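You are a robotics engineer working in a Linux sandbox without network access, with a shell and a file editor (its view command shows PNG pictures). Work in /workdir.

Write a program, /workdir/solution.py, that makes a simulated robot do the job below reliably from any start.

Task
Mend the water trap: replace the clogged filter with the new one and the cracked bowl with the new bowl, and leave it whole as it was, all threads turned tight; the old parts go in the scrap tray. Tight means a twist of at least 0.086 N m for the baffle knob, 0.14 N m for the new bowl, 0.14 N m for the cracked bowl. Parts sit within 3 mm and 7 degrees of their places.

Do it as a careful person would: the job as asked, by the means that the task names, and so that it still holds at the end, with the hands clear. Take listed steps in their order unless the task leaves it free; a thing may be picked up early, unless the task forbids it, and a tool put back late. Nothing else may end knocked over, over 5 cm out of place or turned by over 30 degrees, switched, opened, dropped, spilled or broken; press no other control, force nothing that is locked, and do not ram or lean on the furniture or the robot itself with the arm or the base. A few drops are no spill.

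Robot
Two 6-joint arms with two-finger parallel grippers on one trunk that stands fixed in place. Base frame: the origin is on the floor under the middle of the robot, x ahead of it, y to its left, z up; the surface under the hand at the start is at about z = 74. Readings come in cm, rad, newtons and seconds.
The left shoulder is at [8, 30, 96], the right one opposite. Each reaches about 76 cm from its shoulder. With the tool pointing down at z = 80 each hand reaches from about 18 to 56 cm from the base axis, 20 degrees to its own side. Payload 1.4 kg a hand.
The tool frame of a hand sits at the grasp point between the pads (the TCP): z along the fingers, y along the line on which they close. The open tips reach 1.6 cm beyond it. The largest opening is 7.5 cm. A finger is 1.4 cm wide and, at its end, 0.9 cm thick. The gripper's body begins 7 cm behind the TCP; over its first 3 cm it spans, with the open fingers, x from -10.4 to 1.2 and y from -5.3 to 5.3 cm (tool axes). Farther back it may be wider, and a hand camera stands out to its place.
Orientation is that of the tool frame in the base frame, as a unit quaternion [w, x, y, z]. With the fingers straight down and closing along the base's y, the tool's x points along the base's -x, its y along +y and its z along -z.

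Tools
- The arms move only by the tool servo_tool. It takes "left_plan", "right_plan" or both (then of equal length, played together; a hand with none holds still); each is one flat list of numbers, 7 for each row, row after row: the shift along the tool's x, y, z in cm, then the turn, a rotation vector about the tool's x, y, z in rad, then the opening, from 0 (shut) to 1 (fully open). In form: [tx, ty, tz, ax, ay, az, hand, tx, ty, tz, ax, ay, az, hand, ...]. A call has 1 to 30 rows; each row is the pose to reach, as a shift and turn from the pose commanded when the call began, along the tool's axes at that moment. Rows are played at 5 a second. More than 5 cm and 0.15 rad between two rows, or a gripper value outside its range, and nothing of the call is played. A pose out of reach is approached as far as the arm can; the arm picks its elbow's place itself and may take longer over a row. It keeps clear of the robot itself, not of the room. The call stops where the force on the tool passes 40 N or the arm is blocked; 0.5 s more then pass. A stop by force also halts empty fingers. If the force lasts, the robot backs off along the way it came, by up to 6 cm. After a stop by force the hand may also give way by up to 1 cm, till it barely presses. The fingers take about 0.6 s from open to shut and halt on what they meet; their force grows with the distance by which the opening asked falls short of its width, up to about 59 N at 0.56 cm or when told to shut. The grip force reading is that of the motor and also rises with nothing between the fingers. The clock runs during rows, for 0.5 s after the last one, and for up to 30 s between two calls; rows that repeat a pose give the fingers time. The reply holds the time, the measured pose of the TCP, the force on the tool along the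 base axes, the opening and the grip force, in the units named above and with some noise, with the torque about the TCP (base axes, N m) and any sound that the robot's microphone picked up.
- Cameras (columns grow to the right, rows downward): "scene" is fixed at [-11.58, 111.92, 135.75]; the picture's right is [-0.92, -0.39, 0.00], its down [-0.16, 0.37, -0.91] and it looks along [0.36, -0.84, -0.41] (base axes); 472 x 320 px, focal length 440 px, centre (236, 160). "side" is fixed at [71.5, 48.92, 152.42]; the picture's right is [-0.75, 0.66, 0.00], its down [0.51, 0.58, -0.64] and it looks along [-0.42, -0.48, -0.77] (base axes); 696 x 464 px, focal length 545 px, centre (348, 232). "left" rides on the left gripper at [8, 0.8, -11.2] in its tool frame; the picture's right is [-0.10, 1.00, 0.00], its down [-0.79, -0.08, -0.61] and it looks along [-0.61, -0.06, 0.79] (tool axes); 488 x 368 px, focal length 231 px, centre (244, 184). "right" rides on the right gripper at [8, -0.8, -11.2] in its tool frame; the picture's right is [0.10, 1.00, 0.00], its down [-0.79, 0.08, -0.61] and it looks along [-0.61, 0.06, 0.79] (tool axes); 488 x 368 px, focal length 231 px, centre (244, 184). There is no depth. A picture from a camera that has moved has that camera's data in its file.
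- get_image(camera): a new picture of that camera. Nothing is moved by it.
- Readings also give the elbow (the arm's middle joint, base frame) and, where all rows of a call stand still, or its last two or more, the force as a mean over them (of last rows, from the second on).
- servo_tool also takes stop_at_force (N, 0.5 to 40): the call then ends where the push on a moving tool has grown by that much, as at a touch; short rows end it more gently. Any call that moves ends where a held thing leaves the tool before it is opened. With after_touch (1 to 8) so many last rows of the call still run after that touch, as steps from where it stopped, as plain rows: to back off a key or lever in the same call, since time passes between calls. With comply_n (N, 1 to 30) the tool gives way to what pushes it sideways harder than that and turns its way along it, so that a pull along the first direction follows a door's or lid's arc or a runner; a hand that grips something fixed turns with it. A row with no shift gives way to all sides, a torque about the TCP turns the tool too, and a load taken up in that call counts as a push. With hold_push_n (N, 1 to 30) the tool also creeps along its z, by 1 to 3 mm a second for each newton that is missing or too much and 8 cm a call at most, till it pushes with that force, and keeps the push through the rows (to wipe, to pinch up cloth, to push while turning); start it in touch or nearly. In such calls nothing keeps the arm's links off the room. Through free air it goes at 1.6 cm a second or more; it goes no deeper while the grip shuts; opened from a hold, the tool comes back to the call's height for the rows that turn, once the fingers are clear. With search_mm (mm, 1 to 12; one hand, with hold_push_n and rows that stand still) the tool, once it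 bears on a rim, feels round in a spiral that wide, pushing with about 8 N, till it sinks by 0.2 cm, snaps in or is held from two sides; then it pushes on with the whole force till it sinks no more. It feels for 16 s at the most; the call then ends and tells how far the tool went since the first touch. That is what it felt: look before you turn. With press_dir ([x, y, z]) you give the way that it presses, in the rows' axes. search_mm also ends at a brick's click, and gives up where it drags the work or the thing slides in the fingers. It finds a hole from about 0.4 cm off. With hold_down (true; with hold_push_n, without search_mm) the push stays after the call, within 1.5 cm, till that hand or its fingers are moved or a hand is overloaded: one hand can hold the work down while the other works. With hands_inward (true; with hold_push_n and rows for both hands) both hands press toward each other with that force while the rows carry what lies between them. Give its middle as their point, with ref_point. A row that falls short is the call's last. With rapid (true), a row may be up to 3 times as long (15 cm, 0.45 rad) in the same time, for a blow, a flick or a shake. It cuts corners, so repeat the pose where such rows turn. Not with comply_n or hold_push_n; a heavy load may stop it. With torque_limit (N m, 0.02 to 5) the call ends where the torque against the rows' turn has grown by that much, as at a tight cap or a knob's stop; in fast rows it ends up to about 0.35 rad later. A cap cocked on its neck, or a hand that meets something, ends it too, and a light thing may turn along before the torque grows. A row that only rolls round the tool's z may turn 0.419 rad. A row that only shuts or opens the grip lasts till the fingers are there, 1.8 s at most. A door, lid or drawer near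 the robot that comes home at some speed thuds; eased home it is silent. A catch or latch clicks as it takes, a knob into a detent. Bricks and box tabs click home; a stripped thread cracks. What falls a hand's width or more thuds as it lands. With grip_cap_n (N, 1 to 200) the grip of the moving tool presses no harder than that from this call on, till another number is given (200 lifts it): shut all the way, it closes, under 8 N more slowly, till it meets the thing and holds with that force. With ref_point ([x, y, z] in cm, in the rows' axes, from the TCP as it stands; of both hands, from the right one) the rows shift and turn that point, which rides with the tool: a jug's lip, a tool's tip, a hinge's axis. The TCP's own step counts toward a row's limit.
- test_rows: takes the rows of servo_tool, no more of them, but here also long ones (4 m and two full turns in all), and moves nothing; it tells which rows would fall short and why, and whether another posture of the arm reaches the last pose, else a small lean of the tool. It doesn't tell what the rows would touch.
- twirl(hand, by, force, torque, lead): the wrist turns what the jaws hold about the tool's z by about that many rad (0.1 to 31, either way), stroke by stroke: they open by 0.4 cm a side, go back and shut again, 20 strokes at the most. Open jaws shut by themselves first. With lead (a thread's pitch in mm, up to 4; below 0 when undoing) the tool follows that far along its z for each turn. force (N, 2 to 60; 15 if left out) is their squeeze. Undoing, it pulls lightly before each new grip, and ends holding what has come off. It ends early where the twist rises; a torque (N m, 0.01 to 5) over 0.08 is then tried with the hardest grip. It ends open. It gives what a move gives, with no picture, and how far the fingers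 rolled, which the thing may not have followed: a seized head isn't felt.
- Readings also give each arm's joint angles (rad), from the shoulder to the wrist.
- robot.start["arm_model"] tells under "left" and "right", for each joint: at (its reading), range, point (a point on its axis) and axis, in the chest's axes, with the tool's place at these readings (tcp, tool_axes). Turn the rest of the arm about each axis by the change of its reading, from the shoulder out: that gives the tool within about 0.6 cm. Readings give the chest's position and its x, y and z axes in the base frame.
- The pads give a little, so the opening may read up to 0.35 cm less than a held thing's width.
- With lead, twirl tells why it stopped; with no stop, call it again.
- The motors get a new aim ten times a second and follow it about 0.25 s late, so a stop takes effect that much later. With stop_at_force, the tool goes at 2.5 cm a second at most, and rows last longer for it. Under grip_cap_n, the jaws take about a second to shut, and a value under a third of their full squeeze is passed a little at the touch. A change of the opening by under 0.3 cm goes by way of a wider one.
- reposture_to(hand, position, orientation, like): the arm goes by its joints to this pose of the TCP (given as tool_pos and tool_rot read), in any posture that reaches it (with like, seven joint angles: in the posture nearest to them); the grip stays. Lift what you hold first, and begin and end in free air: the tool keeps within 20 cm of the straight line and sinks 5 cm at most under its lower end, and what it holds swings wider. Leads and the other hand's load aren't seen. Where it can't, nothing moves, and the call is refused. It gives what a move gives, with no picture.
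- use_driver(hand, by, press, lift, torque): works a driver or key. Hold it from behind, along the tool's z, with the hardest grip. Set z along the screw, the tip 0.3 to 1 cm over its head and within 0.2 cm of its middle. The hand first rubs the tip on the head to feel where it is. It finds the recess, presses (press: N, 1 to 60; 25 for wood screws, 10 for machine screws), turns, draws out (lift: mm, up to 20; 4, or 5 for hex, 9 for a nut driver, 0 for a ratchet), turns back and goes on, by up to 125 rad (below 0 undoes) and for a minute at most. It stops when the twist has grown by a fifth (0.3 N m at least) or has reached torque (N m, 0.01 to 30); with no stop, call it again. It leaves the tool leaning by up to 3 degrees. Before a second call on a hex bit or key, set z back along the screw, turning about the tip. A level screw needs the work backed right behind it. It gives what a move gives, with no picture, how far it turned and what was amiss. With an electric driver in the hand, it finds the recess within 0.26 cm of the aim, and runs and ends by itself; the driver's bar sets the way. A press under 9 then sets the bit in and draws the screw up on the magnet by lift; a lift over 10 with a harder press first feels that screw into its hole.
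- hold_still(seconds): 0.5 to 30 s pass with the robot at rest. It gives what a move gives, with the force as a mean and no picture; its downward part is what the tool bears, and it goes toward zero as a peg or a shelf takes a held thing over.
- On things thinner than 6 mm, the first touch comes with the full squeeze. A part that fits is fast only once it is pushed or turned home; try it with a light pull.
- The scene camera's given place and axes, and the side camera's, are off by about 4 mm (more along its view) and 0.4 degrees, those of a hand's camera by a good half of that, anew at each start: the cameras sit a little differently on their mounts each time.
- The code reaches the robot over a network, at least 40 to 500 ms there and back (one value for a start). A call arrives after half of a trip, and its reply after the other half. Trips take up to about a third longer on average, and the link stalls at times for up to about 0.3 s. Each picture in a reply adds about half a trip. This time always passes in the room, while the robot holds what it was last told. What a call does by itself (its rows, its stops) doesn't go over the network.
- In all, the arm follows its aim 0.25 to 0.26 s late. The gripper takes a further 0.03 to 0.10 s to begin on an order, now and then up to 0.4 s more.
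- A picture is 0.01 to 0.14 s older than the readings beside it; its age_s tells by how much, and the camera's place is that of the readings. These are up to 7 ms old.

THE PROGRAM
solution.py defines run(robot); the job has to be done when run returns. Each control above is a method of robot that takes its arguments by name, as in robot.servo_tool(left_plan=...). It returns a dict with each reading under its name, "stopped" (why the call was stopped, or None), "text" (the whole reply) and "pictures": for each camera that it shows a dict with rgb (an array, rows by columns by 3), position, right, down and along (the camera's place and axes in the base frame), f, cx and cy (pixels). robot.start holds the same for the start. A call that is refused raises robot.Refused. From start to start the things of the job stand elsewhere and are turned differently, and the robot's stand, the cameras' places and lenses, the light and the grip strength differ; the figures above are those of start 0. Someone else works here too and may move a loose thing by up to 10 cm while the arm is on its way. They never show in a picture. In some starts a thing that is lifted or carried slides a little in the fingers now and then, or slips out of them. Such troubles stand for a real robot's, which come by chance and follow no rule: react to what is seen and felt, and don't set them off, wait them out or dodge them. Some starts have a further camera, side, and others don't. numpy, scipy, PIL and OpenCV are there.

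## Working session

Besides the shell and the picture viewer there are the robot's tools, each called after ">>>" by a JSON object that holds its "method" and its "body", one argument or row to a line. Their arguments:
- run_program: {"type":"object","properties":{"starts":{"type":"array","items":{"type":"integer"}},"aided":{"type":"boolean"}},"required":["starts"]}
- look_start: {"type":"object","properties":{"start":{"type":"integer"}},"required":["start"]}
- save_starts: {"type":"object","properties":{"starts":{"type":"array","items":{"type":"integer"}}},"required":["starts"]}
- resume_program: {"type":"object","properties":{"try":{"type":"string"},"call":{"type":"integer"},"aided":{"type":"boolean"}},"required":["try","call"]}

Start 0 reads:
t: 0.0
left_tool_pos: [25.26, 29.96, 97.46]
left_tool_rot: [0.001, 0.01, 1.0, -0.007]
left_ft_force: [-0.2, 0.4, 0.0]
left_ft_torque: [0.01, -0.02, 0.01]
left_width: 7.49
left_grasp_force: 0.0
left_joint angles: [-0.003, -0.136, 0.0, 1.974, 1.302, 1.557, -0.023]
left_elbow: [4.46, 29.91, 122.23]
right_tool_pos: [27.02, 1.55, 97.71]
right_tool_rot: [0.002, -0.011, 1.0, 0.003]
right_ft_force: [-0.5, -0.3, -0.4]
right_ft_torque: [0.02, -0.01, -0.03]
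right_width: 7.5
right_grasp_force: 0.0
right_joint angles: [0.894, 0.532, 0.0, 1.159, 1.443, 1.569, 0.871]
right_elbow: [15.58, -18.0, 118.58]
chest position: [0.0, -0.0, 96.01]
chest axes: [[1.0, 0.0, 0.0], [0.0, 1.0, 0.0], [0.0, 0.0, 1.0]]
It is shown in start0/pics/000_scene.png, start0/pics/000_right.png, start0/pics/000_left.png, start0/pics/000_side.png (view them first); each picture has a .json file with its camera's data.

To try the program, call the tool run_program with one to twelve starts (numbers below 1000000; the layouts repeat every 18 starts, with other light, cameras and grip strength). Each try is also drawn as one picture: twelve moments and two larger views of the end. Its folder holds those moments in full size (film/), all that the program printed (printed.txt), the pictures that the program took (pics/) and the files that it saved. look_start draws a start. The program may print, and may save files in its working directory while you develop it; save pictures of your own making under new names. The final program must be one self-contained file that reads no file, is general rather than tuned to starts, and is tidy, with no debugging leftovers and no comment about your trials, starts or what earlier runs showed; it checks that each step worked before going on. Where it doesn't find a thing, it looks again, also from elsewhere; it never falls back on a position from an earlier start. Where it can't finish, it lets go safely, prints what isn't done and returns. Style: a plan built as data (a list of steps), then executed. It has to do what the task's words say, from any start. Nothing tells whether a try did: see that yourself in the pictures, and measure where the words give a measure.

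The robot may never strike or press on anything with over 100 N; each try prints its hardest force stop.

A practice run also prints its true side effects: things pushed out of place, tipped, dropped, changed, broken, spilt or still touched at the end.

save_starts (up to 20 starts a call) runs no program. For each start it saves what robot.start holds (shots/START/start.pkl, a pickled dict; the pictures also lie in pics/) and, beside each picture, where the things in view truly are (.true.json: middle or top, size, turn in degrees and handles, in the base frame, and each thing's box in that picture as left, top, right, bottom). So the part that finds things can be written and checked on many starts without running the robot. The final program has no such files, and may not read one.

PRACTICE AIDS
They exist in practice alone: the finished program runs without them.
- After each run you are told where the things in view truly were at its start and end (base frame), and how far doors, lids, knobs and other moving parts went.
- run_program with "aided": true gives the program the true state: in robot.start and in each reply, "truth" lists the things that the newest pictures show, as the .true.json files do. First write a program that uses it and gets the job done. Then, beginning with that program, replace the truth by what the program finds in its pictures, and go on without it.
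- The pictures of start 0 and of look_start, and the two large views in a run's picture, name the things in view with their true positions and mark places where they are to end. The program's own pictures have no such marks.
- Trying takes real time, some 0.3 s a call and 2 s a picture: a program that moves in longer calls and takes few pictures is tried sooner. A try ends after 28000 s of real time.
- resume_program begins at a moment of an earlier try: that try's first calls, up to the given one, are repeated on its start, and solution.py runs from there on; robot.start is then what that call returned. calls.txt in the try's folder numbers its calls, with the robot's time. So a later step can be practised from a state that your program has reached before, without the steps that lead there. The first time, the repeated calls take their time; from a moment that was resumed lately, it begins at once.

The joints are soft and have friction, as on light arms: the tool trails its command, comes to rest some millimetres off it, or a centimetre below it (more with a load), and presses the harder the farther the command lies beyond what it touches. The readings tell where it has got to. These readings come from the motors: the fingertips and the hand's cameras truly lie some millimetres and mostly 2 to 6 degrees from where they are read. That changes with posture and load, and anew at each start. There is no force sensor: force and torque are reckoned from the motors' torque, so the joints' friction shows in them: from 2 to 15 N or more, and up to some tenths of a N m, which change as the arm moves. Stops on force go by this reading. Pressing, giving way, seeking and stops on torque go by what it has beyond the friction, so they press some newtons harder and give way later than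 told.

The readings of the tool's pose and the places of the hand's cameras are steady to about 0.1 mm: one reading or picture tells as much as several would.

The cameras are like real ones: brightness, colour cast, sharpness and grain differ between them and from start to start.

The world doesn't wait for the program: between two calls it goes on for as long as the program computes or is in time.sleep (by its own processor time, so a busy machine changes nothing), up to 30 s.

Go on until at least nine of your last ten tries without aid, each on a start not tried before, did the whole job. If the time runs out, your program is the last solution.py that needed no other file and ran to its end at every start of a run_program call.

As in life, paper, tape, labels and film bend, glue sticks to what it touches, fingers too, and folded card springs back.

```bash
cd /workdir; ls -laR . | head -60; nproc; free -g; python3 -V; python3 -c "import numpy, scipy, cv2, PIL; print(numpy.__version__, scipy.__version__, cv2.__version__, PIL.__version__)"
```

```text
.:
total 16
drwxr-xr-x  4 agent agent 4096 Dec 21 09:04 .
drwxr-xr-x 22 root  root  4096 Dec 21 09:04 ..
drwxr-xr-x  2 agent agent 4096 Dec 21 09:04 pics
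drwxr-xr-x  3 agent agent 4096 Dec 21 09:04 start0

./pics:
total 8
drwxr-xr-x 2 agent agent 4096 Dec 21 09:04 .
drwxr-xr-x 4 agent agent 4096 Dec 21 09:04 ..

./start0:
total 12
drwxr-xr-x 3 agent agent 4096 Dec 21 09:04 .
drwxr-xr-x 4 agent agent 4096 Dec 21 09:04 ..
drwxr-xr-x 2 agent agent 4096 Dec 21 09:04 pics

./start0/pics:
total 1128
drwxr-xr-x 2 agent agent   4096 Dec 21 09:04 .
drwxr-xr-x 3 agent agent   4096 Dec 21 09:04 ..
-rw-r--r-- 1 agent agent    198 Jan  1  1970 000_left.json
-rw-r--r-- 1 agent agent 234734 Jan  1  1970 000_left.png
-rw-r--r-- 1 agent agent    195 Jan  1  1970 000_right.json
-rw-r--r-- 1 agent agent 236389 Jan  1  1970 000_right.png
-rw-r--r-- 1 agent agent    198 Jan  1  1970 000_scene.json
-rw-r--r-- 1 agent agent 207677 Jan  1  1970 000_scene.png
-rw-r--r-- 1 agent agent    193 Jan  1  1970 000_side.json
-rw-r--r-- 1 agent agent 445617 Jan  1  1970 000_side.png
2
               total        used        free      shared  buff/cache   available
Mem:               3           0           3           0           0           3
Swap:              0           0           0
Python 3.13.15
2.3.5 1.16.1 4.12.0 12.3.0
```

View /workdir/start0/pics/000_scene.png

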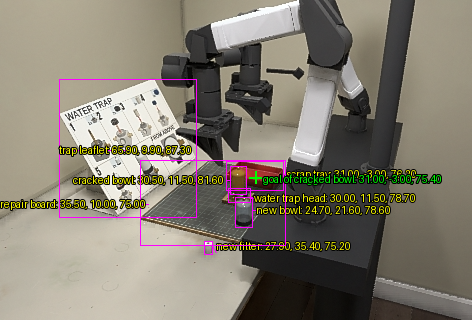

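View /workdir/start0/pics/000_side.png

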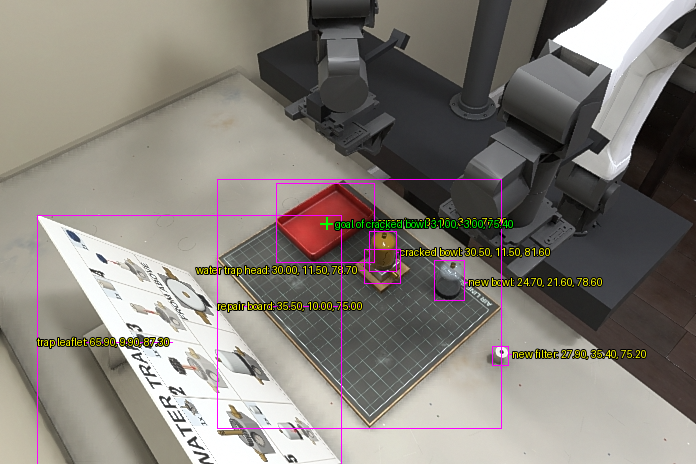

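View /workdir/start0/pics/000_right.png

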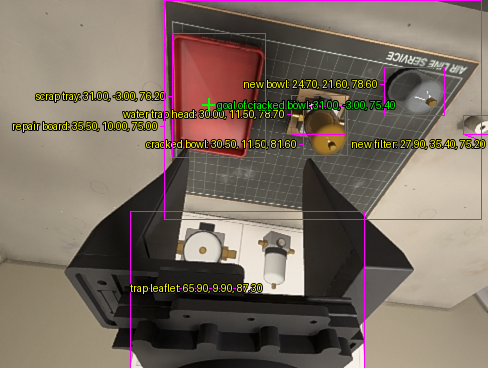

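View /workdir/start0/pics/000_left.png

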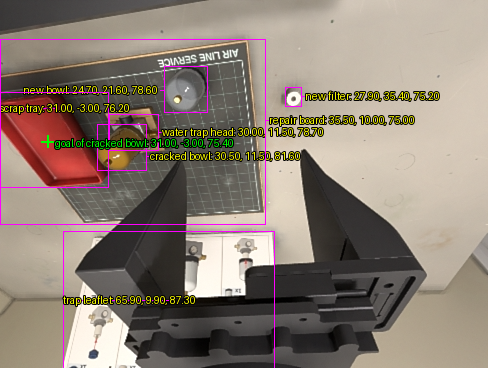

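>>> {"method": "save_starts", "body": {
  "starts": [0,1,2,3,4,5,6,7,8,9,10,11,12,13,14,15,16,17]
}}

```text
shots/0: start.pkl, pics/000_scene.true.json, pics/000_right.true.json, pics/000_left.true.json, pics/000_side.true.json
shots/1: start.pkl, pics/000_scene.true.json, pics/000_right.true.json, pics/000_left.true.json, pics/000_side.true.json
shots/2: start.pkl, pics/000_scene.true.json, pics/000_right.true.json, pics/000_left.true.json, pics/000_side.true.json
shots/3: start.pkl, pics/000_scene.true.json, pics/000_right.true.json, pics/000_left.true.json, pics/000_side.true.json
shots/4: start.pkl, pics/000_scene.true.json, pics/000_right.true.json, pics/000_left.true.json, pics/000_side.true.json
shots/5: start.pkl, pics/000_scene.true.json, pics/000_right.true.json, pics/000_left.true.json, pics/000_side.true.json
shots/6: start.pkl, pics/000_scene.true.json, pics/000_right.true.json, pics/000_left.true.json, pics/000_side.true.json
shots/7: start.pkl, pics/000_scene.true.json, pics/000_right.true.json, pics/000_left.true.json, pics/000_side.true.json
shots/8: start.pkl, pics/000_scene.true.json, pics/000_right.true.json, pics/000_left.true.json, pics/000_side.true.json
shots/9: start.pkl, pics/000_scene.true.json, pics/000_right.true.json, pics/000_left.true.json, pics/000_side.true.json
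shots/10: start.pkl, pics/000_scene.true.json, pics/000_right.true.json, pics/000_left.true.json, pics/000_side.true.json
shots/11: start.pkl, pics/000_scene.true.json, pics/000_right.true.json, pics/000_left.true.json, pics/000_side.true.json
shots/12: start.pkl, pics/000_scene.true.json, pics/000_right.true.json, pics/000_left.true.json, pics/000_side.true.json
shots/13: start.pkl, pics/000_scene.true.json, pics/000_right.true.json, pics/000_left.true.json, pics/000_side.true.json
shots/14: start.pkl, pics/000_scene.true.json, pics/000_right.true.json, pics/000_left.true.json, pics/000_side.true.json
shots/15: start.pkl, pics/000_scene.true.json, pics/000_right.true.json, pics/000_left.true.json, pics/000_side.true.json
shots/16: start.pkl, pics/000_scene.true.json, pics/000_right.true.json, pics/000_left.true.json, pics/000_side.true.json
shots/17: start.pkl, pics/000_scene.true.json, pics/000_right.true.json, pics/000_left.true.json, pics/000_side.true.json
```

```bash
cd /workdir; cat start0/pics/*.json; ls -R shots | head -40
```

```text
{"position": [17.32, 31.03, 108.64], "right": [0.1166, 0.9931, -0.0123], "down": [0.7837, -0.0844, 0.6153], "along": [0.6101, -0.0814, -0.7881], "f": 231.2, "cx": 244.0, "cy": 184.0, "age_s": 0.021}{"position": [19.06, 0.47, 108.99], "right": [-0.1197, 0.9928, 0.0062], "down": [0.7829, 0.0905, 0.6156], "along": [0.6106, 0.0786, -0.7881], "f": 231.2, "cx": 244.0, "cy": 184.0, "age_s": 0.022}{"position": [-11.58, 111.92, 135.75], "right": [-0.9196, -0.3929, 0.0], "down": [-0.1594, 0.373, -0.9141], "along": [0.3591, -0.8405, -0.4056], "f": 439.6, "cx": 236.0, "cy": 160.0, "age_s": 0.019}{"position": [71.5, 48.92, 152.42], "right": [-0.7491, 0.6624, 0.0], "down": [0.5106, 0.5774, -0.6371], "along": [-0.422, -0.4773, -0.7708], "f": 545.0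, "cx": 348.0, "cy": 232.0, "age_s": 0.03}shots:
0
1
10
11
12
13
14
15
16
17
2
3
4
5
6
7
8
9

shots/0:
pics
start.pkl

shots/0/pics:
000_left.json
000_left.png
000_left.true.json
000_right.json
000_right.png
000_right.true.json
000_scene.json
000_scene.png
000_scene.true.json
000_side.json
000_side.png
000_side.true.json

shots/1:
pics
```

```bash
cd /workdir; cat shots/0/pics/000_side.true.json; echo; python3 -c "
import pickle
d=pickle.load(open('shots/0/start.pkl','rb'))
for k,v in d.items():
    if k=='pictures':
        for c,p in v.items(): print(c,{a:(b if a!='rgb' else b.shape) for a,b in p.items()})
    else: print(k,repr(v))
"
```

```text
{"time_s": 0.0, "things": [{"name": "new filter", "centre": [27.9, 35.4, 75.2], "size": [1.9, 1.9, 2.4], "yaw": -115.0, "tilt": 0, "foot_top_z": [74.0, 76.4], "box": [492, 346, 508, 365]}, {"name": "new bowl", "centre": [24.7, 21.6, 78.6], "size": [4.4, 4.3, 7.2], "yaw": 123.0, "tilt": 0, "foot_top_z": [75.0, 82.2], "box": [434, 260, 464, 300]}, {"name": "cracked bowl", "centre": [30.5, 11.5, 81.6], "size": [4.4, 4.3, 7.2], "yaw": -90.0, "tilt": 0, "foot_top_z": [78.0, 85.2], "box": [369, 231, 396, 271]}, {"name": "scrap tray", "top": [31.0, -3.0, 75.4], "size": [10.4, 14.4], "yaw": -90.0}, {"name": "scrap tray", "centre": [31.0, -3.0, 76.2], "size": [11.0, 15.0, 2.5], "yaw": -90.0, "tilt": 0, "foot_top_z": [75.0, 77.5], "box": [276, 183, 374, 262]}, {"name": "water trap head", "centre": [30.0, 11.5, 78.7], "size": [7.6, 5.3, 7.5], "yaw": -90.0, "tilt": 0, "foot_top_z": [75.0, 82.5], "box": [364, 249, 400, 283]}, {"name": "repair board", "centre": [35.5, 10.0, 75.0], "size": [40.0, 30.0, 2.1], "yaw": -90.0, "tilt": 0, "foot_top_z": [74.0, 76.1], "box": [217, 179, 501, 428]}, {"name": "trap leaflet", "centre": [65.9, 9.9, 87.3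], "size": [42.0, 19.3, 26.5], "yaw": -91.0, "tilt": 0, "foot_top_z": [74.0, 100.5], "box": [37, 215, 341, 464]}]}
stopped None
text 't: 0.0\nleft_tool_pos: [25.26, 29.96, 97.46]\nleft_tool_rot: [0.001, 0.01, 1.0, -0.007]\nleft_ft_force: [-0.2, 0.4, 0.0]\nleft_ft_torque: [0.01, -0.02, 0.01]\nleft_width: 7.49\nleft_grasp_force: 0.0\nleft_joint angles: [-0.003, -0.136, 0.0, 1.974, 1.302, 1.557, -0.023]\nleft_elbow: [4.46, 29.91, 122.23]\nright_tool_pos: [27.02, 1.55, 97.71]\nright_tool_rot: [0.002, -0.011, 1.0, 0.003]\nright_ft_force: [-0.5, -0.3, -0.4]\nright_ft_torque: [0.02, -0.01, -0.03]\nright_width: 7.5\nright_grasp_force: 0.0\nright_joint angles: [0.894, 0.532, 0.0, 1.159, 1.443, 1.569, 0.871]\nright_elbow: [15.58, -18.0, 118.58]\nchest position: [0.0, -0.0, 96.01]\nchest axes: [[1.0, 0.0, 0.0], [0.0, 1.0, 0.0], [0.0, 0.0, 1.0]]'
t 0.0
left_tool_pos [25.26, 29.96, 97.46]
left_tool_rot [0.001, 0.01, 1.0, -0.007]
left_ft_force [-0.2, 0.4, 0.0]
left_ft_torque [0.01, -0.02, 0.01]
left_width 7.49
left_grasp_force 0.0
left_joint angles [-0.003, -0.136, 0.0, 1.974, 1.302, 1.557, -0.023]
left_elbow [4.46, 29.91, 122.23]
right_tool_pos [27.02, 1.55, 97.71]
right_tool_rot [0.002, -0.011, 1.0, 0.003]
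right_ft_force [-0.5, -0.3, -0.4]
right_ft_torque [0.02, -0.01, -0.03]
right_width 7.5
right_grasp_force 0.0
right_joint angles [0.894, 0.532, 0.0, 1.159, 1.443, 1.569, 0.871]
right_elbow [15.58, -18.0, 118.58]
chest position [0.0, -0.0, 96.01]
chest axes [[1.0, 0.0, 0.0], [0.0, 1.0, 0.0], [0.0, 0.0, 1.0]]
scene {'position': array([-11.58, 111.92, 135.75]), 'right': array([-0.9196, -0.3929,  0.    ]), 'down': array([-0.1594,  0.373 , -0.9141]), 'along': array([ 0.3591, -0.8405, -0.4056]), 'f': 439.6, 'cx': 236.0, 'cy': 160.0, 'age_s': 0.019, 'rgb': (320, 472, 3)}
right {'position': array([ 19.06,   0.47, 108.99]), 'right': array([-0.1197,  0.9928,  0.0062]), 'down': array([0.7829, 0.0905, 0.6156]), 'along': array([ 0.6106,  0.0786, -0.7881]), 'f': 231.2, 'cx': 244.0, 'cy': 184.0, 'age_s': 0.022, 'rgb': (368, 488, 3)}
left {'position': array([ 17.32,  31.03, 108.64]), 'right': array([ 0.1166,  0.9931, -0.0123]), 'down': array([ 0.7837, -0.0844,  0.6153]), 'along': array([ 0.6101, -0.0814, -0.7881]), 'f': 231.2, 'cx': 244.0, 'cy': 184.0, 'age_s': 0.021, 'rgb': (368, 488, 3)}
side {'position': array([ 71.5 ,  48.92, 152.42]), 'right': array([-0.7491,  0.6624,  0.    ]), 'down': array([ 0.5106,  0.5774, -0.6371]), 'along': array([-0.422 , -0.4773, -0.7708]), 'f': 545.0, 'cx': 348.0, 'cy': 232.0, 'age_s': 0.03, 'rgb': (464, 696, 3)}
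arm_model {'left': {'at': [-0.00419, -0.13683, 0.0, 1.97379, 1.30236, 1.55718, -0.02304], 'range': [[-2.58309, 3.01942], [-1.53589, 2.05949], [0.0, 0.0], [0.03491, 3.05433], [-1.53589, 1.53589], [0.03491, 3.10669], [-2.05949, 2.05949]], 'point': [[6.0, 30.0, -4.09], [8.0, 30.01, 0.0], [8.0, 30.01, 0.0], [4.4, 29.99, 26.15], [29.62, 30.1, 25.49], [33.58, 30.12, 18.1], [29.64, 30.05, 14.56]], 'axis': [[0.0, 0.0, -1.0], [-0.0042, 1.0, 0.0], [0.0, 0.0, 0.0], [-0.0042, 1.0, 0.0], [-0.0042, 1.0, 0.0], [1.0, 0.0042, 0.0021], [-0.0022, 0.0136, 0.9999]], 'slides': [False, False, False, False, False, False, False], 'tcp': [25.27, 29.96, 1.46], 'tool_axes': [[-0.9998, 0.0188, -0.0024], [0.0188, 0.9997, -0.0136], [0.0022, -0.0136, -0.9999]]}, 'right': {'at': [0.89396, 0.53233, 0.0, 1.1596, 1.44321, 1.56975, 0.87127], 'range': [[-2.58309, 3.01942], [-1.53589, 2.05949], [0.0, 0.0], [0.03491, 3.05433], [-1.53589, 1.53589], [0.03491, 3.10669], [-2.05949, 2.05949]], 'point': [[6.0, -30.0, -4.09], [7.25, -28.44, 0.0], [7.25, -28.44, 0.0], [15.64, -17.99, 22.75], [31.33, 1.53, 25.74], [33.84, 4.64, 18.37], [31.37, 1.58, 14.81]], 'axis': [[0.0, 0.0, 1.0], [-0.7795, 0.6264, 0.0], [0.0, 0.0, 0.0], [-0.7795, 0.6264, 0.0], [-0.7795, 0.6264, 0.0], [-0.6264, -0.7795, -0.0064], [0.0033, 0.0056, -1.0]], 'slides': [False, False, False, False, False, False, False], 'tcp': [27.02, 1.56, 1.7], 'tool_axes': [[-0.9997, -0.0226, -0.0034], [-0.0226, 0.9997, 0.0055], [0.0033, 0.0056, -1.0]]}}
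```

```bash
cd /workdir; python3 -c "
import json,glob,os
for s in range(18):
    seen={}
    for c in ['scene','side','left','right']:
        f=f'shots/{s}/pics/000_{c}.true.json'
        if not os.path.exists(f): continue
        d=json.load(open(f))
        d=d if isinstance(d,list) else d.get('things',d)
        for t in d:
            seen.setdefault(t['name'],[t,[]])[1].append(c)
    print('start',s, sorted(os.listdir(f'shots/{s}/pics'))[::3])
    for n,(t,cs) in sorted(seen.items()):
        print('   ',{k:v for k,v in t.items() if k!='box'},cs)
"
```

```text
start 0 ['000_left.json', '000_right.json', '000_scene.json', '000_side.json']
    {'name': 'cracked bowl', 'centre': [30.5, 11.5, 81.6], 'size': [4.4, 4.3, 7.2], 'yaw': -90.0, 'tilt': 0, 'foot_top_z': [78.0, 85.2]} ['scene', 'side', 'left', 'right']
    {'name': 'new bowl', 'centre': [24.7, 21.6, 78.6], 'size': [4.4, 4.3, 7.2], 'yaw': 123.0, 'tilt': 0, 'foot_top_z': [75.0, 82.2]} ['scene', 'side', 'left', 'right']
    {'name': 'new filter', 'centre': [27.9, 35.4, 75.2], 'size': [1.9, 1.9, 2.4], 'yaw': -115.0, 'tilt': 0, 'foot_top_z': [74.0, 76.4]} ['scene', 'side', 'left', 'right']
    {'name': 'repair board', 'centre': [35.5, 10.0, 75.0], 'size': [40.0, 30.0, 2.1], 'yaw': -90.0, 'tilt': 0, 'foot_top_z': [74.0, 76.1]} ['scene', 'side', 'left', 'right']
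    {'name': 'scrap tray', 'top': [31.0, -3.0, 75.4], 'size': [10.4, 14.4], 'yaw': -90.0} ['scene', 'scene', 'side', 'side', 'left', 'left', 'right', 'right']
    {'name': 'trap leaflet', 'centre': [65.9, 9.9, 87.3], 'size': [42.0, 19.3, 26.5], 'yaw': -91.0, 'tilt': 0, 'foot_top_z': [74.0, 100.5]} ['scene', 'side', 'left', 'right']
    {'name': 'water trap head', 'centre': [30.0, 11.5, 78.7], 'size': [7.6, 5.3, 7.5], 'yaw': -90.0, 'tilt': 0, 'foot_top_z': [75.0, 82.5]} ['scene', 'side', 'left', 'right']
start 1 ['000_left.json', '000_right.json', '000_scene.json', '000_side.json']
    {'name': 'cracked bowl', 'centre': [30.5, 6.5, 81.6], 'size': [4.4, 4.3, 7.2], 'yaw': -90.0, 'tilt': 0, 'foot_top_z': [78.0, 85.2]} ['scene', 'side', 'left', 'right']
    {'name': 'new bowl', 'centre': [42.8, 12.6, 78.6], 'size': [4.4, 4.3, 7.2], 'yaw': -15.0, 'tilt': 0, 'foot_top_z': [75.0, 82.2]} ['scene', 'side', 'left', 'right']
    {'name': 'new filter', 'centre': [22.4, 21.4, 76.2], 'size': [1.9, 1.9, 2.4], 'yaw': 140.0, 'tilt': 0, 'foot_top_z': [75.0, 77.4]} ['scene', 'side', 'left', 'right']
    {'name': 'repair board', 'centre': [35.5, 5.0, 75.0], 'size': [40.0, 30.0, 2.1], 'yaw': -90.0, 'tilt': 0, 'foot_top_z': [74.0, 76.1]} ['scene', 'side', 'left', 'right']
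    {'name': 'scrap tray', 'top': [31.0, -8.0, 75.4], 'size': [10.4, 14.4], 'yaw': -90.0} ['scene', 'scene', 'side', 'side', 'left', 'left', 'right', 'right']
    {'name': 'trap leaflet', 'centre': [63.8, 4.2, 87.3], 'size': [42.0, 19.3, 26.5], 'yaw': -95.0, 'tilt': 0, 'foot_top_z': [74.0, 100.5]} ['scene', 'side', 'left', 'right']
    {'name': 'water trap head', 'centre': [30.0, 6.5, 78.7], 'size': [7.6, 5.3, 7.5], 'yaw': -90.0, 'tilt': 0, 'foot_top_z': [75.0, 82.5]} ['scene', 'side', 'left', 'right']
start 2 ['000_left.json', '000_right.json', '000_scene.json', '000_side.json']
    {'name': 'cracked bowl', 'centre': [30.5, -3.5, 81.6], 'size': [4.4, 4.3, 7.2], 'yaw': -90.0, 'tilt': 0, 'foot_top_z': [78.0, 85.2]} ['scene', 'side', 'left', 'right']
    {'name': 'new bowl', 'centre': [37.3, -4.5, 78.6], 'size': [4.4, 4.3, 7.2], 'yaw': 55.0, 'tilt': 0, 'foot_top_z': [75.0, 82.2]} ['scene', 'side', 'left', 'right']
    {'name': 'new filter', 'centre': [22.1, -6.9, 76.2], 'size': [1.9, 1.9, 2.4], 'yaw': -167.0, 'tilt': 0, 'foot_top_z': [75.0, 77.4]} ['scene', 'side', 'left', 'right']
    {'name': 'repair board', 'centre': [35.5, -5.0, 75.0], 'size': [40.0, 30.0, 2.1], 'yaw': -90.0, 'tilt': 0, 'foot_top_z': [74.0, 76.1]} ['scene', 'side', 'left', 'right']
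    {'name': 'scrap tray', 'top': [31.0, -18.0, 75.4], 'size': [10.4, 14.4], 'yaw': -90.0} ['scene', 'scene', 'side', 'side', 'left', 'left', 'right', 'right']
    {'name': 'trap leaflet', 'centre': [66.3, -5.6, 87.3], 'size': [42.0, 19.3, 26.5], 'yaw': -91.0, 'tilt': 0, 'foot_top_z': [74.0, 100.5]} ['scene', 'side', 'left', 'right']
    {'name': 'water trap head', 'centre': [30.0, -3.5, 78.7], 'size': [7.6, 5.3, 7.5], 'yaw': -90.0, 'tilt': 0, 'foot_top_z': [75.0, 82.5]} ['scene', 'side', 'left', 'right']
start 3 ['000_left.json', '000_right.json', '000_scene.json', '000_side.json']
    {'name': 'cracked bowl', 'centre': [40.5, -8.5, 81.6], 'size': [4.4, 4.3, 7.2], 'yaw': -90.0, 'tilt': 0, 'foot_top_z': [78.0, 85.2]} ['scene', 'side', 'left', 'right']
    {'name': 'new bowl', 'centre': [50.0, -0.5, 78.6], 'size': [4.4, 4.3, 7.2], 'yaw': 158.0, 'tilt': 0, 'foot_top_z': [75.0, 82.2]} ['scene', 'side', 'left', 'right']
    {'name': 'new filter', 'centre': [38.0, 9.2, 76.2], 'size': [1.9, 1.9, 2.4], 'yaw': -107.0, 'tilt': 0, 'foot_top_z': [75.0, 77.4]} ['scene', 'side', 'left', 'right']
    {'name': 'repair board', 'centre': [45.5, -10.0, 75.0], 'size': [40.0, 30.0, 2.1], 'yaw': -90.0, 'tilt': 0, 'foot_top_z': [74.0, 76.1]} ['scene', 'side', 'left', 'right']
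    {'name': 'scrap tray', 'top': [41.0, -23.0, 75.4], 'size': [10.4, 14.4], 'yaw': -90.0} ['scene', 'scene', 'side', 'side', 'left', 'left', 'right', 'right']
    {'name': 'water trap head', 'centre': [40.0, -8.5, 78.7], 'size': [7.6, 5.3, 7.5], 'yaw': -90.0, 'tilt': 0, 'foot_top_z': [75.0, 82.5]} ['scene', 'side', 'left', 'right']
start 4 ['000_left.json', '000_right.json', '000_scene.json', '000_side.json']
    {'name': 'cracked bowl', 'centre': [40.5, 6.5, 81.6], 'size': [4.4, 4.3, 7.2], 'yaw': -90.0, 'tilt': 0, 'foot_top_z': [78.0, 85.2]} ['scene', 'side', 'left', 'right']
    {'name': 'new bowl', 'centre': [45.6, 28.6, 77.6], 'size': [4.4, 4.3, 7.2], 'yaw': 124.0, 'tilt': 0, 'foot_top_z': [74.0, 81.2]} ['scene', 'side', 'left', 'right']
    {'name': 'new filter', 'centre': [42.9, -3.0, 76.2], 'size': [1.9, 1.9, 2.4], 'yaw': -83.0, 'tilt': 0, 'foot_top_z': [75.0, 77.4]} ['scene', 'side', 'left', 'right']
    {'name': 'repair board', 'centre': [45.5, 5.0, 75.0], 'size': [40.0, 30.0, 2.1], 'yaw': -90.0, 'tilt': 0, 'foot_top_z': [74.0, 76.1]} ['scene', 'side', 'left', 'right']
    {'name': 'scrap tray', 'top': [52.2, 10.7, 75.4], 'size': [10.4, 14.4], 'yaw': 172.0} ['scene', 'scene', 'side', 'side', 'left', 'left', 'right', 'right']
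    {'name': 'water trap head', 'centre': [40.0, 6.5, 78.7], 'size': [7.6, 5.3, 7.5], 'yaw': -90.0, 'tilt': 0, 'foot_top_z': [75.0, 82.5]} ['scene', 'side', 'left', 'right']
start 5 ['000_left.json', '000_right.json', '000_scene.json', '000_side.json']
    {'name': 'cracked bowl', 'centre': [40.5, 11.5, 81.6], 'size': [4.4, 4.3, 7.2], 'yaw': -90.0, 'tilt': 0, 'foot_top_z': [78.0, 85.2]} ['scene', 'side', 'left', 'right']
    {'name': 'new bowl', 'centre': [36.4, 21.1, 78.6], 'size': [4.4, 4.3, 7.2], 'yaw': -33.0, 'tilt': 0, 'foot_top_z': [75.0, 82.2]} ['scene', 'side', 'left', 'right']
    {'name': 'new filter', 'centre': [40.0, 33.7, 75.2], 'size': [1.9, 1.9, 2.4], 'yaw': 122.0, 'tilt': 0, 'foot_top_z': [74.0, 76.4]} ['scene', 'side', 'left', 'right']
    {'name': 'repair board', 'centre': [45.5, 10.0, 75.0], 'size': [40.0, 30.0, 2.1], 'yaw': -90.0, 'tilt': 0, 'foot_top_z': [74.0, 76.1]} ['scene', 'side', 'left', 'right']
    {'name': 'scrap tray', 'top': [41.0, -3.0, 75.4], 'size': [10.4, 14.4], 'yaw': -90.0} ['scene', 'scene', 'side', 'side', 'left', 'left', 'right', 'right']
    {'name': 'water trap head', 'centre': [40.0, 11.5, 78.7], 'size': [7.6, 5.3, 7.5], 'yaw': -90.0, 'tilt': 0, 'foot_top_z': [75.0, 82.5]} ['scene', 'side', 'left', 'right']
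start 6 ['000_left.json', '000_right.json', '000_scene.json', '000_side.json']
    {'name': 'cracked bowl', 'centre': [45.5, 1.5, 81.6], 'size': [4.4, 4.3, 7.2], 'yaw': -90.0, 'tilt': 0, 'foot_top_z': [78.0, 85.2]} ['scene', 'side', 'left', 'right']
    {'name': 'new bowl', 'centre': [36.9, 26.2, 76.1], 'size': [4.4, 4.3, 7.2], 'yaw': 1.0, 'tilt': 92, 'foot_top_z': [73.1, 79.1]} ['scene', 'side', 'left', 'right']
    {'name': 'new filter', 'centre': [38.6, 3.2, 76.2], 'size': [1.9, 1.9, 2.4], 'yaw': -84.0, 'tilt': 0, 'foot_top_z': [75.0, 77.4]} ['scene', 'side', 'left', 'right']
    {'name': 'repair board', 'centre': [50.5, 0.0, 75.0], 'size': [40.0, 30.0, 2.1], 'yaw': -90.0, 'tilt': 0, 'foot_top_z': [74.0, 76.1]} ['scene', 'side', 'left', 'right']
    {'name': 'scrap tray', 'top': [46.0, -13.0, 75.4], 'size': [10.4, 14.4], 'yaw': -90.0} ['scene', 'scene', 'side', 'side', 'left', 'left', 'right', 'right']
    {'name': 'water trap head', 'centre': [45.0, 1.5, 78.7], 'size': [7.6, 5.3, 7.5], 'yaw': -90.0, 'tilt': 0, 'foot_top_z': [75.0, 82.5]} ['scene', 'side', 'left', 'right']
start 7 ['000_left.json', '000_right.json', '000_scene.json', '000_side.json']
    {'name': 'cracked bowl', 'centre': [40.5, -8.5, 81.6], 'size': [4.4, 4.3, 7.2], 'yaw': -90.0, 'tilt': 0, 'foot_top_z': [78.0, 85.2]} ['scene', 'side', 'left', 'right']
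    {'name': 'new bowl', 'centre': [42.8, 6.7, 78.6], 'size': [4.4, 4.3, 7.2], 'yaw': 139.0, 'tilt': 0, 'foot_top_z': [75.0, 82.2]} ['scene', 'side', 'left', 'right']
    {'name': 'new filter', 'centre': [50.3, 5.5, 76.2], 'size': [1.9, 1.9, 2.4], 'yaw': 138.0, 'tilt': 0, 'foot_top_z': [75.0, 77.4]} ['scene', 'side', 'left', 'right']
    {'name': 'repair board', 'centre': [45.5, -10.0, 75.0], 'size': [40.0, 30.0, 2.1], 'yaw': -90.0, 'tilt': 0, 'foot_top_z': [74.0, 76.1]} ['scene', 'side', 'left', 'right']
    {'name': 'scrap tray', 'top': [41.0, -23.0, 75.4], 'size': [10.4, 14.4], 'yaw': -90.0} ['scene', 'scene', 'side', 'side', 'left', 'left', 'right', 'right']
    {'name': 'water trap head', 'centre': [40.1, -8.5, 78.7], 'size': [7.6, 5.3, 7.5], 'yaw': -90.0, 'tilt': 0, 'foot_top_z': [75.0, 82.5]} ['scene', 'side', 'left', 'right']
start 8 ['000_left.json', '000_right.json', '000_scene.json', '000_side.json']
    {'name': 'cracked bowl', 'centre': [35.5, 11.5, 81.6], 'size': [4.4, 4.3, 7.2], 'yaw': -90.0, 'tilt': 0, 'foot_top_z': [78.0, 85.2]} ['scene', 'side', 'left', 'right']
    {'name': 'new bowl', 'centre': [42.8, 14.4, 78.6], 'size': [4.4, 4.3, 7.2], 'yaw': 171.0, 'tilt': 0, 'foot_top_z': [75.0, 82.2]} ['scene', 'side', 'left', 'right']
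    {'name': 'new filter', 'centre': [40.2, 24.4, 76.2], 'size': [1.9, 1.9, 2.4], 'yaw': 71.0, 'tilt': 0, 'foot_top_z': [75.0, 77.4]} ['scene', 'side', 'left', 'right']
    {'name': 'repair board', 'centre': [40.5, 10.0, 75.0], 'size': [40.0, 30.0, 2.1], 'yaw': -90.0, 'tilt': 0, 'foot_top_z': [74.0, 76.1]} ['scene', 'side', 'left', 'right']
    {'name': 'scrap tray', 'top': [36.0, -3.0, 75.4], 'size': [10.4, 14.4], 'yaw': -90.0} ['scene', 'scene', 'side', 'side', 'left', 'left', 'right', 'right']
    {'name': 'trap leaflet', 'centre': [71.8, 9.1, 87.3], 'size': [42.0, 19.3, 26.5], 'yaw': -90.0, 'tilt': 0, 'foot_top_z': [74.0, 100.5]} ['scene', 'side', 'left', 'right']
    {'name': 'water trap head', 'centre': [35.0, 11.5, 78.7], 'size': [7.6, 5.3, 7.5], 'yaw': -90.0, 'tilt': 0, 'foot_top_z': [75.0, 82.5]} ['scene', 'side', 'left', 'right']
start 9 ['000_left.json', '000_right.json', '000_scene.json', '000_side.json']
    {'name': 'cracked bowl', 'centre': [30.5, -3.5, 81.6], 'size': [4.4, 4.3, 7.2], 'yaw': -90.0, 'tilt': 0, 'foot_top_z': [78.0, 85.2]} ['scene', 'side', 'left', 'right']
    {'name': 'new bowl', 'centre': [38.8, -4.4, 78.6], 'size': [4.4, 4.3, 7.2], 'yaw': 83.0, 'tilt': 0, 'foot_top_z': [75.0, 82.2]} ['scene', 'side', 'left', 'right']
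    {'name': 'new filter', 'centre': [40.9, 6.5, 76.2], 'size': [1.9, 1.9, 2.4], 'yaw': 25.0, 'tilt': 0, 'foot_top_z': [75.0, 77.4]} ['scene', 'side', 'left', 'right']
    {'name': 'repair board', 'centre': [35.5, -5.0, 75.0], 'size': [40.0, 30.0, 2.1], 'yaw': -90.0, 'tilt': 0, 'foot_top_z': [74.0, 76.1]} ['scene', 'side', 'left', 'right']
    {'name': 'scrap tray', 'top': [31.0, -18.0, 75.4], 'size': [10.4, 14.4], 'yaw': -90.0} ['scene', 'scene', 'side', 'side', 'left', 'left', 'right', 'right']
    {'name': 'trap leaflet', 'centre': [65.5, -5.1, 87.3], 'size': [42.0, 19.3, 26.5], 'yaw': -90.0, 'tilt': 0, 'foot_top_z': [74.0, 100.5]} ['scene', 'side', 'left', 'right']
    {'name': 'water trap head', 'centre': [30.1, -3.5, 78.7], 'size': [7.6, 5.3, 7.5], 'yaw': -90.0, 'tilt': 0, 'foot_top_z': [75.0, 82.5]} ['scene', 'side', 'left', 'right']
start 10 ['000_left.json', '000_right.json', '000_scene.json', '000_side.json']
    {'name': 'cracked bowl', 'centre': [45.5, -8.5, 81.6], 'size': [4.4, 4.3, 7.2], 'yaw': -90.0, 'tilt': 0, 'foot_top_z': [78.0, 85.2]} ['scene', 'side', 'left', 'right']
    {'name': 'new bowl', 'centre': [56.5, 0.7, 78.6], 'size': [4.4, 4.3, 7.2], 'yaw': -156.0, 'tilt': 0, 'foot_top_z': [75.0, 82.2]} ['scene', 'side', 'left', 'right']
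    {'name': 'new filter', 'centre': [52.6, 8.3, 76.2], 'size': [1.9, 1.9, 2.4], 'yaw': -35.0, 'tilt': 0, 'foot_top_z': [75.0, 77.4]} ['scene', 'side', 'left', 'right']
    {'name': 'repair board', 'centre': [50.5, -10.0, 75.0], 'size': [40.0, 30.0, 2.1], 'yaw': -90.0, 'tilt': 0, 'foot_top_z': [74.0, 76.1]} ['scene', 'side', 'left', 'right']
    {'name': 'scrap tray', 'top': [46.0, -23.0, 75.4], 'size': [10.4, 14.4], 'yaw': -90.0} ['scene', 'scene', 'side', 'side', 'left', 'left', 'right', 'right']
    {'name': 'water trap head', 'centre': [45.0, -8.5, 78.7], 'size': [7.6, 5.3, 7.5], 'yaw': -90.0, 'tilt': 0, 'foot_top_z': [75.0, 82.5]} ['scene', 'side', 'left', 'right']
start 11 ['000_left.json', '000_right.json', '000_scene.json', '000_side.json']
    {'name': 'cracked bowl', 'centre': [30.5, 6.5, 81.6], 'size': [4.4, 4.3, 7.2], 'yaw': -90.0, 'tilt': 0, 'foot_top_z': [78.0, 85.2]} ['scene', 'side', 'left', 'right']
    {'name': 'new bowl', 'centre': [30.2, 24.4, 78.6], 'size': [4.4, 4.3, 7.2], 'yaw': -152.0, 'tilt': 0, 'foot_top_z': [75.0, 82.2]} ['scene', 'side', 'left', 'right']
    {'name': 'new filter', 'centre': [41.1, 9.8, 76.2], 'size': [1.9, 1.9, 2.4], 'yaw': -179.0, 'tilt': 0, 'foot_top_z': [75.0, 77.4]} ['scene', 'side', 'left', 'right']
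    {'name': 'repair board', 'centre': [35.5, 5.0, 75.0], 'size': [40.0, 30.0, 2.1], 'yaw': -90.0, 'tilt': 0, 'foot_top_z': [74.0, 76.1]} ['scene', 'side', 'left', 'right']
    {'name': 'scrap tray', 'top': [31.0, -8.0, 75.4], 'size': [10.4, 14.4], 'yaw': -90.0} ['scene', 'scene', 'side', 'side', 'left', 'left', 'right', 'right']
    {'name': 'trap leaflet', 'centre': [63.8, 4.3, 87.3], 'size': [42.0, 19.3, 26.5], 'yaw': -88.0, 'tilt': 0, 'foot_top_z': [74.0, 100.5]} ['scene', 'side', 'left', 'right']
    {'name': 'water trap head', 'centre': [30.0, 6.5, 78.7], 'size': [7.6, 5.3, 7.5], 'yaw': -90.0, 'tilt': 0, 'foot_top_z': [75.0, 82.5]} ['scene', 'side', 'left', 'right']
start 12 ['000_left.json', '000_right.json', '000_scene.json', '000_side.json']
    {'name': 'cracked bowl', 'centre': [35.5, -3.5, 81.6], 'size': [4.4, 4.3, 7.2], 'yaw': -90.0, 'tilt': 0, 'foot_top_z': [78.0, 85.2]} ['scene', 'side', 'left', 'right']
    {'name': 'new bowl', 'centre': [35.7, 12.7, 78.6], 'size': [4.4, 4.3, 7.2], 'yaw': 142.0, 'tilt': 0, 'foot_top_z': [75.0, 82.2]} ['scene', 'side', 'left', 'right']
    {'name': 'new filter', 'centre': [45.7, 6.8, 76.2], 'size': [1.9, 1.9, 2.4], 'yaw': 124.0, 'tilt': 0, 'foot_top_z': [75.0, 77.4]} ['scene', 'side', 'left', 'right']
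    {'name': 'repair board', 'centre': [40.5, -5.0, 75.0], 'size': [40.0, 30.0, 2.1], 'yaw': -90.0, 'tilt': 0, 'foot_top_z': [74.0, 76.1]} ['scene', 'side', 'left', 'right']
    {'name': 'scrap tray', 'top': [36.0, -18.0, 75.4], 'size': [10.4, 14.4], 'yaw': -90.0} ['scene', 'scene', 'side', 'side', 'left', 'left', 'right', 'right']
    {'name': 'trap leaflet', 'centre': [70.0, -5.3, 87.3], 'size': [42.0, 19.3, 26.5], 'yaw': -95.0, 'tilt': 0, 'foot_top_z': [74.0, 100.5]} ['scene', 'side', 'left', 'right']
    {'name': 'water trap head', 'centre': [35.0, -3.5, 78.7], 'size': [7.6, 5.3, 7.5], 'yaw': -90.0, 'tilt': 0, 'foot_top_z': [75.0, 82.5]} ['scene', 'side', 'left', 'right']
start 13 ['000_left.json', '000_right.json', '000_scene.json', '000_side.json']
    {'name': 'cracked bowl', 'centre': [35.5, 6.5, 81.6], 'size': [4.4, 4.3, 7.2], 'yaw': -90.0, 'tilt': 0, 'foot_top_z': [78.0, 85.2]} ['scene', 'side', 'left', 'right']
    {'name': 'new bowl', 'centre': [26.9, 29.5, 77.6], 'size': [4.4, 4.3, 7.2], 'yaw': -112.0, 'tilt': 0, 'foot_top_z': [74.0, 81.2]} ['scene', 'side', 'left', 'right']
    {'name': 'new filter', 'centre': [28.2, 8.3, 76.2], 'size': [1.9, 1.9, 2.4], 'yaw': 106.0, 'tilt': 0, 'foot_top_z': [75.0, 77.4]} ['scene', 'side', 'left', 'right']
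    {'name': 'repair board', 'centre': [40.5, 5.0, 75.0], 'size': [40.0, 30.0, 2.1], 'yaw': -90.0, 'tilt': 0, 'foot_top_z': [74.0, 76.1]} ['scene', 'side', 'left', 'right']
    {'name': 'scrap tray', 'top': [36.0, -8.0, 75.4], 'size': [10.4, 14.4], 'yaw': -90.0} ['scene', 'scene', 'side', 'side', 'left', 'left', 'right', 'right']
    {'name': 'trap leaflet', 'centre': [70.1, 4.6, 87.3], 'size': [42.0, 19.3, 26.5], 'yaw': -87.0, 'tilt': 0, 'foot_top_z': [74.0, 100.5]} ['scene', 'side', 'left', 'right']
    {'name': 'water trap head', 'centre': [35.0, 6.5, 78.7], 'size': [7.6, 5.3, 7.5], 'yaw': -90.0, 'tilt': 0, 'foot_top_z': [75.0, 82.5]} ['scene', 'side', 'left', 'right']
start 14 ['000_left.json', '000_right.json', '000_scene.json', '000_side.json']
    {'name': 'cracked bowl', 'centre': [30.5, 6.5, 81.6], 'size': [4.4, 4.3, 7.2], 'yaw': -90.0, 'tilt': 0, 'foot_top_z': [78.0, 85.2]} ['scene', 'side', 'left', 'right']
    {'name': 'new bowl', 'centre': [28.7, 23.0, 78.6], 'size': [4.4, 4.3, 7.2], 'yaw': 38.0, 'tilt': 0, 'foot_top_z': [75.0, 82.2]} ['scene', 'side', 'left', 'right']
    {'name': 'new filter', 'centre': [21.6, 27.6, 75.2], 'size': [1.9, 1.9, 2.4], 'yaw': -87.0, 'tilt': 0, 'foot_top_z': [74.0, 76.4]} ['scene', 'side', 'left', 'right']
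    {'name': 'repair board', 'centre': [35.5, 5.0, 75.0], 'size': [40.0, 30.0, 2.1], 'yaw': -90.0, 'tilt': 0, 'foot_top_z': [74.0, 76.1]} ['scene', 'side', 'left', 'right']
    {'name': 'scrap tray', 'top': [31.0, -8.0, 75.4], 'size': [10.4, 14.4], 'yaw': -90.0} ['scene', 'scene', 'side', 'side', 'left', 'left', 'right', 'right']
    {'name': 'trap leaflet', 'centre': [66.8, 4.8, 87.3], 'size': [42.0, 19.3, 26.5], 'yaw': -86.0, 'tilt': 0, 'foot_top_z': [74.0, 100.5]} ['scene', 'side', 'left', 'right']
    {'name': 'water trap head', 'centre': [30.0, 6.5, 78.7], 'size': [7.6, 5.3, 7.5], 'yaw': -90.0, 'tilt': 0, 'foot_top_z': [75.0, 82.5]} ['scene', 'side', 'left', 'right']
start 15 ['000_left.json', '000_right.json', '000_scene.json', '000_side.json']
    {'name': 'cracked bowl', 'centre': [30.5, -8.5, 81.6], 'size': [4.4, 4.3, 7.2], 'yaw': -90.0, 'tilt': 0, 'foot_top_z': [78.0, 85.2]} ['scene', 'side', 'left', 'right']
    {'name': 'new bowl', 'centre': [34.8, 9.7, 78.6], 'size': [4.4, 4.3, 7.2], 'yaw': 52.0, 'tilt': 0, 'foot_top_z': [75.0, 82.2]} ['scene', 'side', 'left', 'right']
    {'name': 'new filter', 'centre': [39.9, -7.2, 76.2], 'size': [1.9, 1.9, 2.4], 'yaw': 138.0, 'tilt': 0, 'foot_top_z': [75.0, 77.4]} ['scene', 'side', 'left', 'right']
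    {'name': 'repair board', 'centre': [35.5, -10.0, 75.0], 'size': [40.0, 30.0, 2.1], 'yaw': -90.0, 'tilt': 0, 'foot_top_z': [74.0, 76.1]} ['scene', 'side', 'left', 'right']
    {'name': 'scrap tray', 'top': [31.0, -23.0, 75.4], 'size': [10.4, 14.4], 'yaw': -90.0} ['scene', 'scene', 'side', 'side', 'left', 'left', 'right', 'right']
    {'name': 'trap leaflet', 'centre': [68.9, -10.4, 87.3], 'size': [42.0, 19.3, 26.5], 'yaw': -94.0, 'tilt': 0, 'foot_top_z': [74.0, 100.5]} ['scene', 'side', 'left', 'right']
    {'name': 'water trap head', 'centre': [30.1, -8.5, 78.7], 'size': [7.6, 5.3, 7.5], 'yaw': -90.0, 'tilt': 0, 'foot_top_z': [75.0, 82.5]} ['scene', 'side', 'left', 'right']
start 16 ['000_left.json', '000_right.json', '000_scene.json', '000_side.json']
    {'name': 'cracked bowl', 'centre': [35.5, 6.5, 81.6], 'size': [4.4, 4.3, 7.2], 'yaw': -90.0, 'tilt': 0, 'foot_top_z': [78.0, 85.2]} ['scene', 'side', 'left', 'right']
    {'name': 'new bowl', 'centre': [26.4, 5.6, 78.6], 'size': [4.4, 4.3, 7.2], 'yaw': -175.0, 'tilt': 0, 'foot_top_z': [75.0, 82.2]} ['scene', 'side', 'left', 'right']
    {'name': 'new filter', 'centre': [22.9, 14.7, 75.2], 'size': [1.9, 1.9, 2.4], 'yaw': -39.0, 'tilt': 0, 'foot_top_z': [74.0, 76.4]} ['scene', 'side', 'left', 'right']
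    {'name': 'repair board', 'centre': [40.5, 5.0, 75.0], 'size': [40.0, 30.0, 2.1], 'yaw': -90.0, 'tilt': 0, 'foot_top_z': [74.0, 76.1]} ['scene', 'side', 'left', 'right']
    {'name': 'scrap tray', 'top': [36.0, -8.0, 75.4], 'size': [10.4, 14.4], 'yaw': -90.0} ['scene', 'scene', 'side', 'side', 'left', 'left', 'right', 'right']
    {'name': 'trap leaflet', 'centre': [69.5, 5.0, 87.3], 'size': [42.0, 19.3, 26.5], 'yaw': -90.0, 'tilt': 0, 'foot_top_z': [74.0, 100.5]} ['scene', 'side', 'left', 'right']
    {'name': 'water trap head', 'centre': [35.0, 6.5, 78.7], 'size': [7.6, 5.3, 7.5], 'yaw': -90.0, 'tilt': 0, 'foot_top_z': [75.0, 82.5]} ['scene', 'side', 'left', 'right']
start 17 ['000_left.json', '000_right.json', '000_scene.json', '000_side.json']
    {'name': 'cracked bowl', 'centre': [40.5, -3.5, 81.6], 'size': [4.4, 4.3, 7.2], 'yaw': -90.0, 'tilt': 0, 'foot_top_z': [78.0, 85.2]} ['scene', 'side', 'left', 'right']
    {'name': 'new bowl', 'centre': [39.2, 14.2, 78.6], 'size': [4.4, 4.3, 7.2], 'yaw': -131.0, 'tilt': 0, 'foot_top_z': [75.0, 82.2]} ['scene', 'side', 'left', 'right']
    {'name': 'new filter', 'centre': [53.2, 1.2, 76.2], 'size': [1.9, 1.9, 2.4], 'yaw': 135.0, 'tilt': 0, 'foot_top_z': [75.0, 77.4]} ['scene', 'side', 'left', 'right']
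    {'name': 'repair board', 'centre': [45.5, -5.0, 75.0], 'size': [40.0, 30.0, 2.1], 'yaw': -90.0, 'tilt': 0, 'foot_top_z': [74.0, 76.1]} ['scene', 'side', 'left', 'right']
    {'name': 'scrap tray', 'top': [41.0, -18.0, 75.4], 'size': [10.4, 14.4], 'yaw': -90.0} ['scene', 'scene', 'side', 'side', 'left', 'left', 'right', 'right']
    {'name': 'water trap head', 'centre': [40.1, -3.5, 78.7], 'size': [7.6, 5.3, 7.5], 'yaw': -90.0, 'tilt': 0, 'foot_top_z': [75.0, 82.5]} ['scene', 'side', 'left', 'right']
```

```bash
cd /workdir; mkdir -p view; cat > mont.py <<'E'
import sys, cv2, numpy as np
def mont(files, cols, out, scale=1.0, labels=None):
    ims=[cv2.imread(f) if isinstance(f,str) else f for f in files]
    ims=[cv2.resize(i,None,fx=scale,fy=scale,interpolation=cv2.INTER_CUBIC if scale>1 else cv2.INTER_AREA) if scale!=1 else i for i in ims]
    h=max(i.shape[0] for i in ims); w=max(i.shape[1] for i in ims)
    rows=(len(ims)+cols-1)//cols
    M=np.zeros((rows*h,cols*w,3),np.uint8)
    for k,i in enumerate(ims):
        r,c=divmod(k,cols); M[r*h:r*h+i.shape[0],c*w:c*w+i.shape[1]]=i
        lab=labels[k] if labels else (files[k][-28:] if isinstance(files[k],str) else str(k))
        cv2.putText(M,lab,(c*w+3,r*h+12),0,0.4,(0,255,255),1)
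    cv2.imwrite(out,M)
if __name__=='__main__':
    mont(sys.argv[4:],int(sys.argv[2]),sys.argv[1],float(sys.argv[3]))
E
python3 mont.py view/scene.png 4 1 $(for i in 0 1 2 3 4 5 6 7 8 9 10 11; do echo shots/$i/pics/000_scene.png; done)
python3 mont.py view/right.png 4 1 $(for i in 0 1 2 3 4 5 6 7 8 9 10 11; do echo shots/$i/pics/000_right.png; done)
python3 mont.py view/side.png 3 0.9 $(for i in 0 1 2 3 4 5 6 7 8; do echo shots/$i/pics/000_side.png; done)
```

```text
(no output)
```

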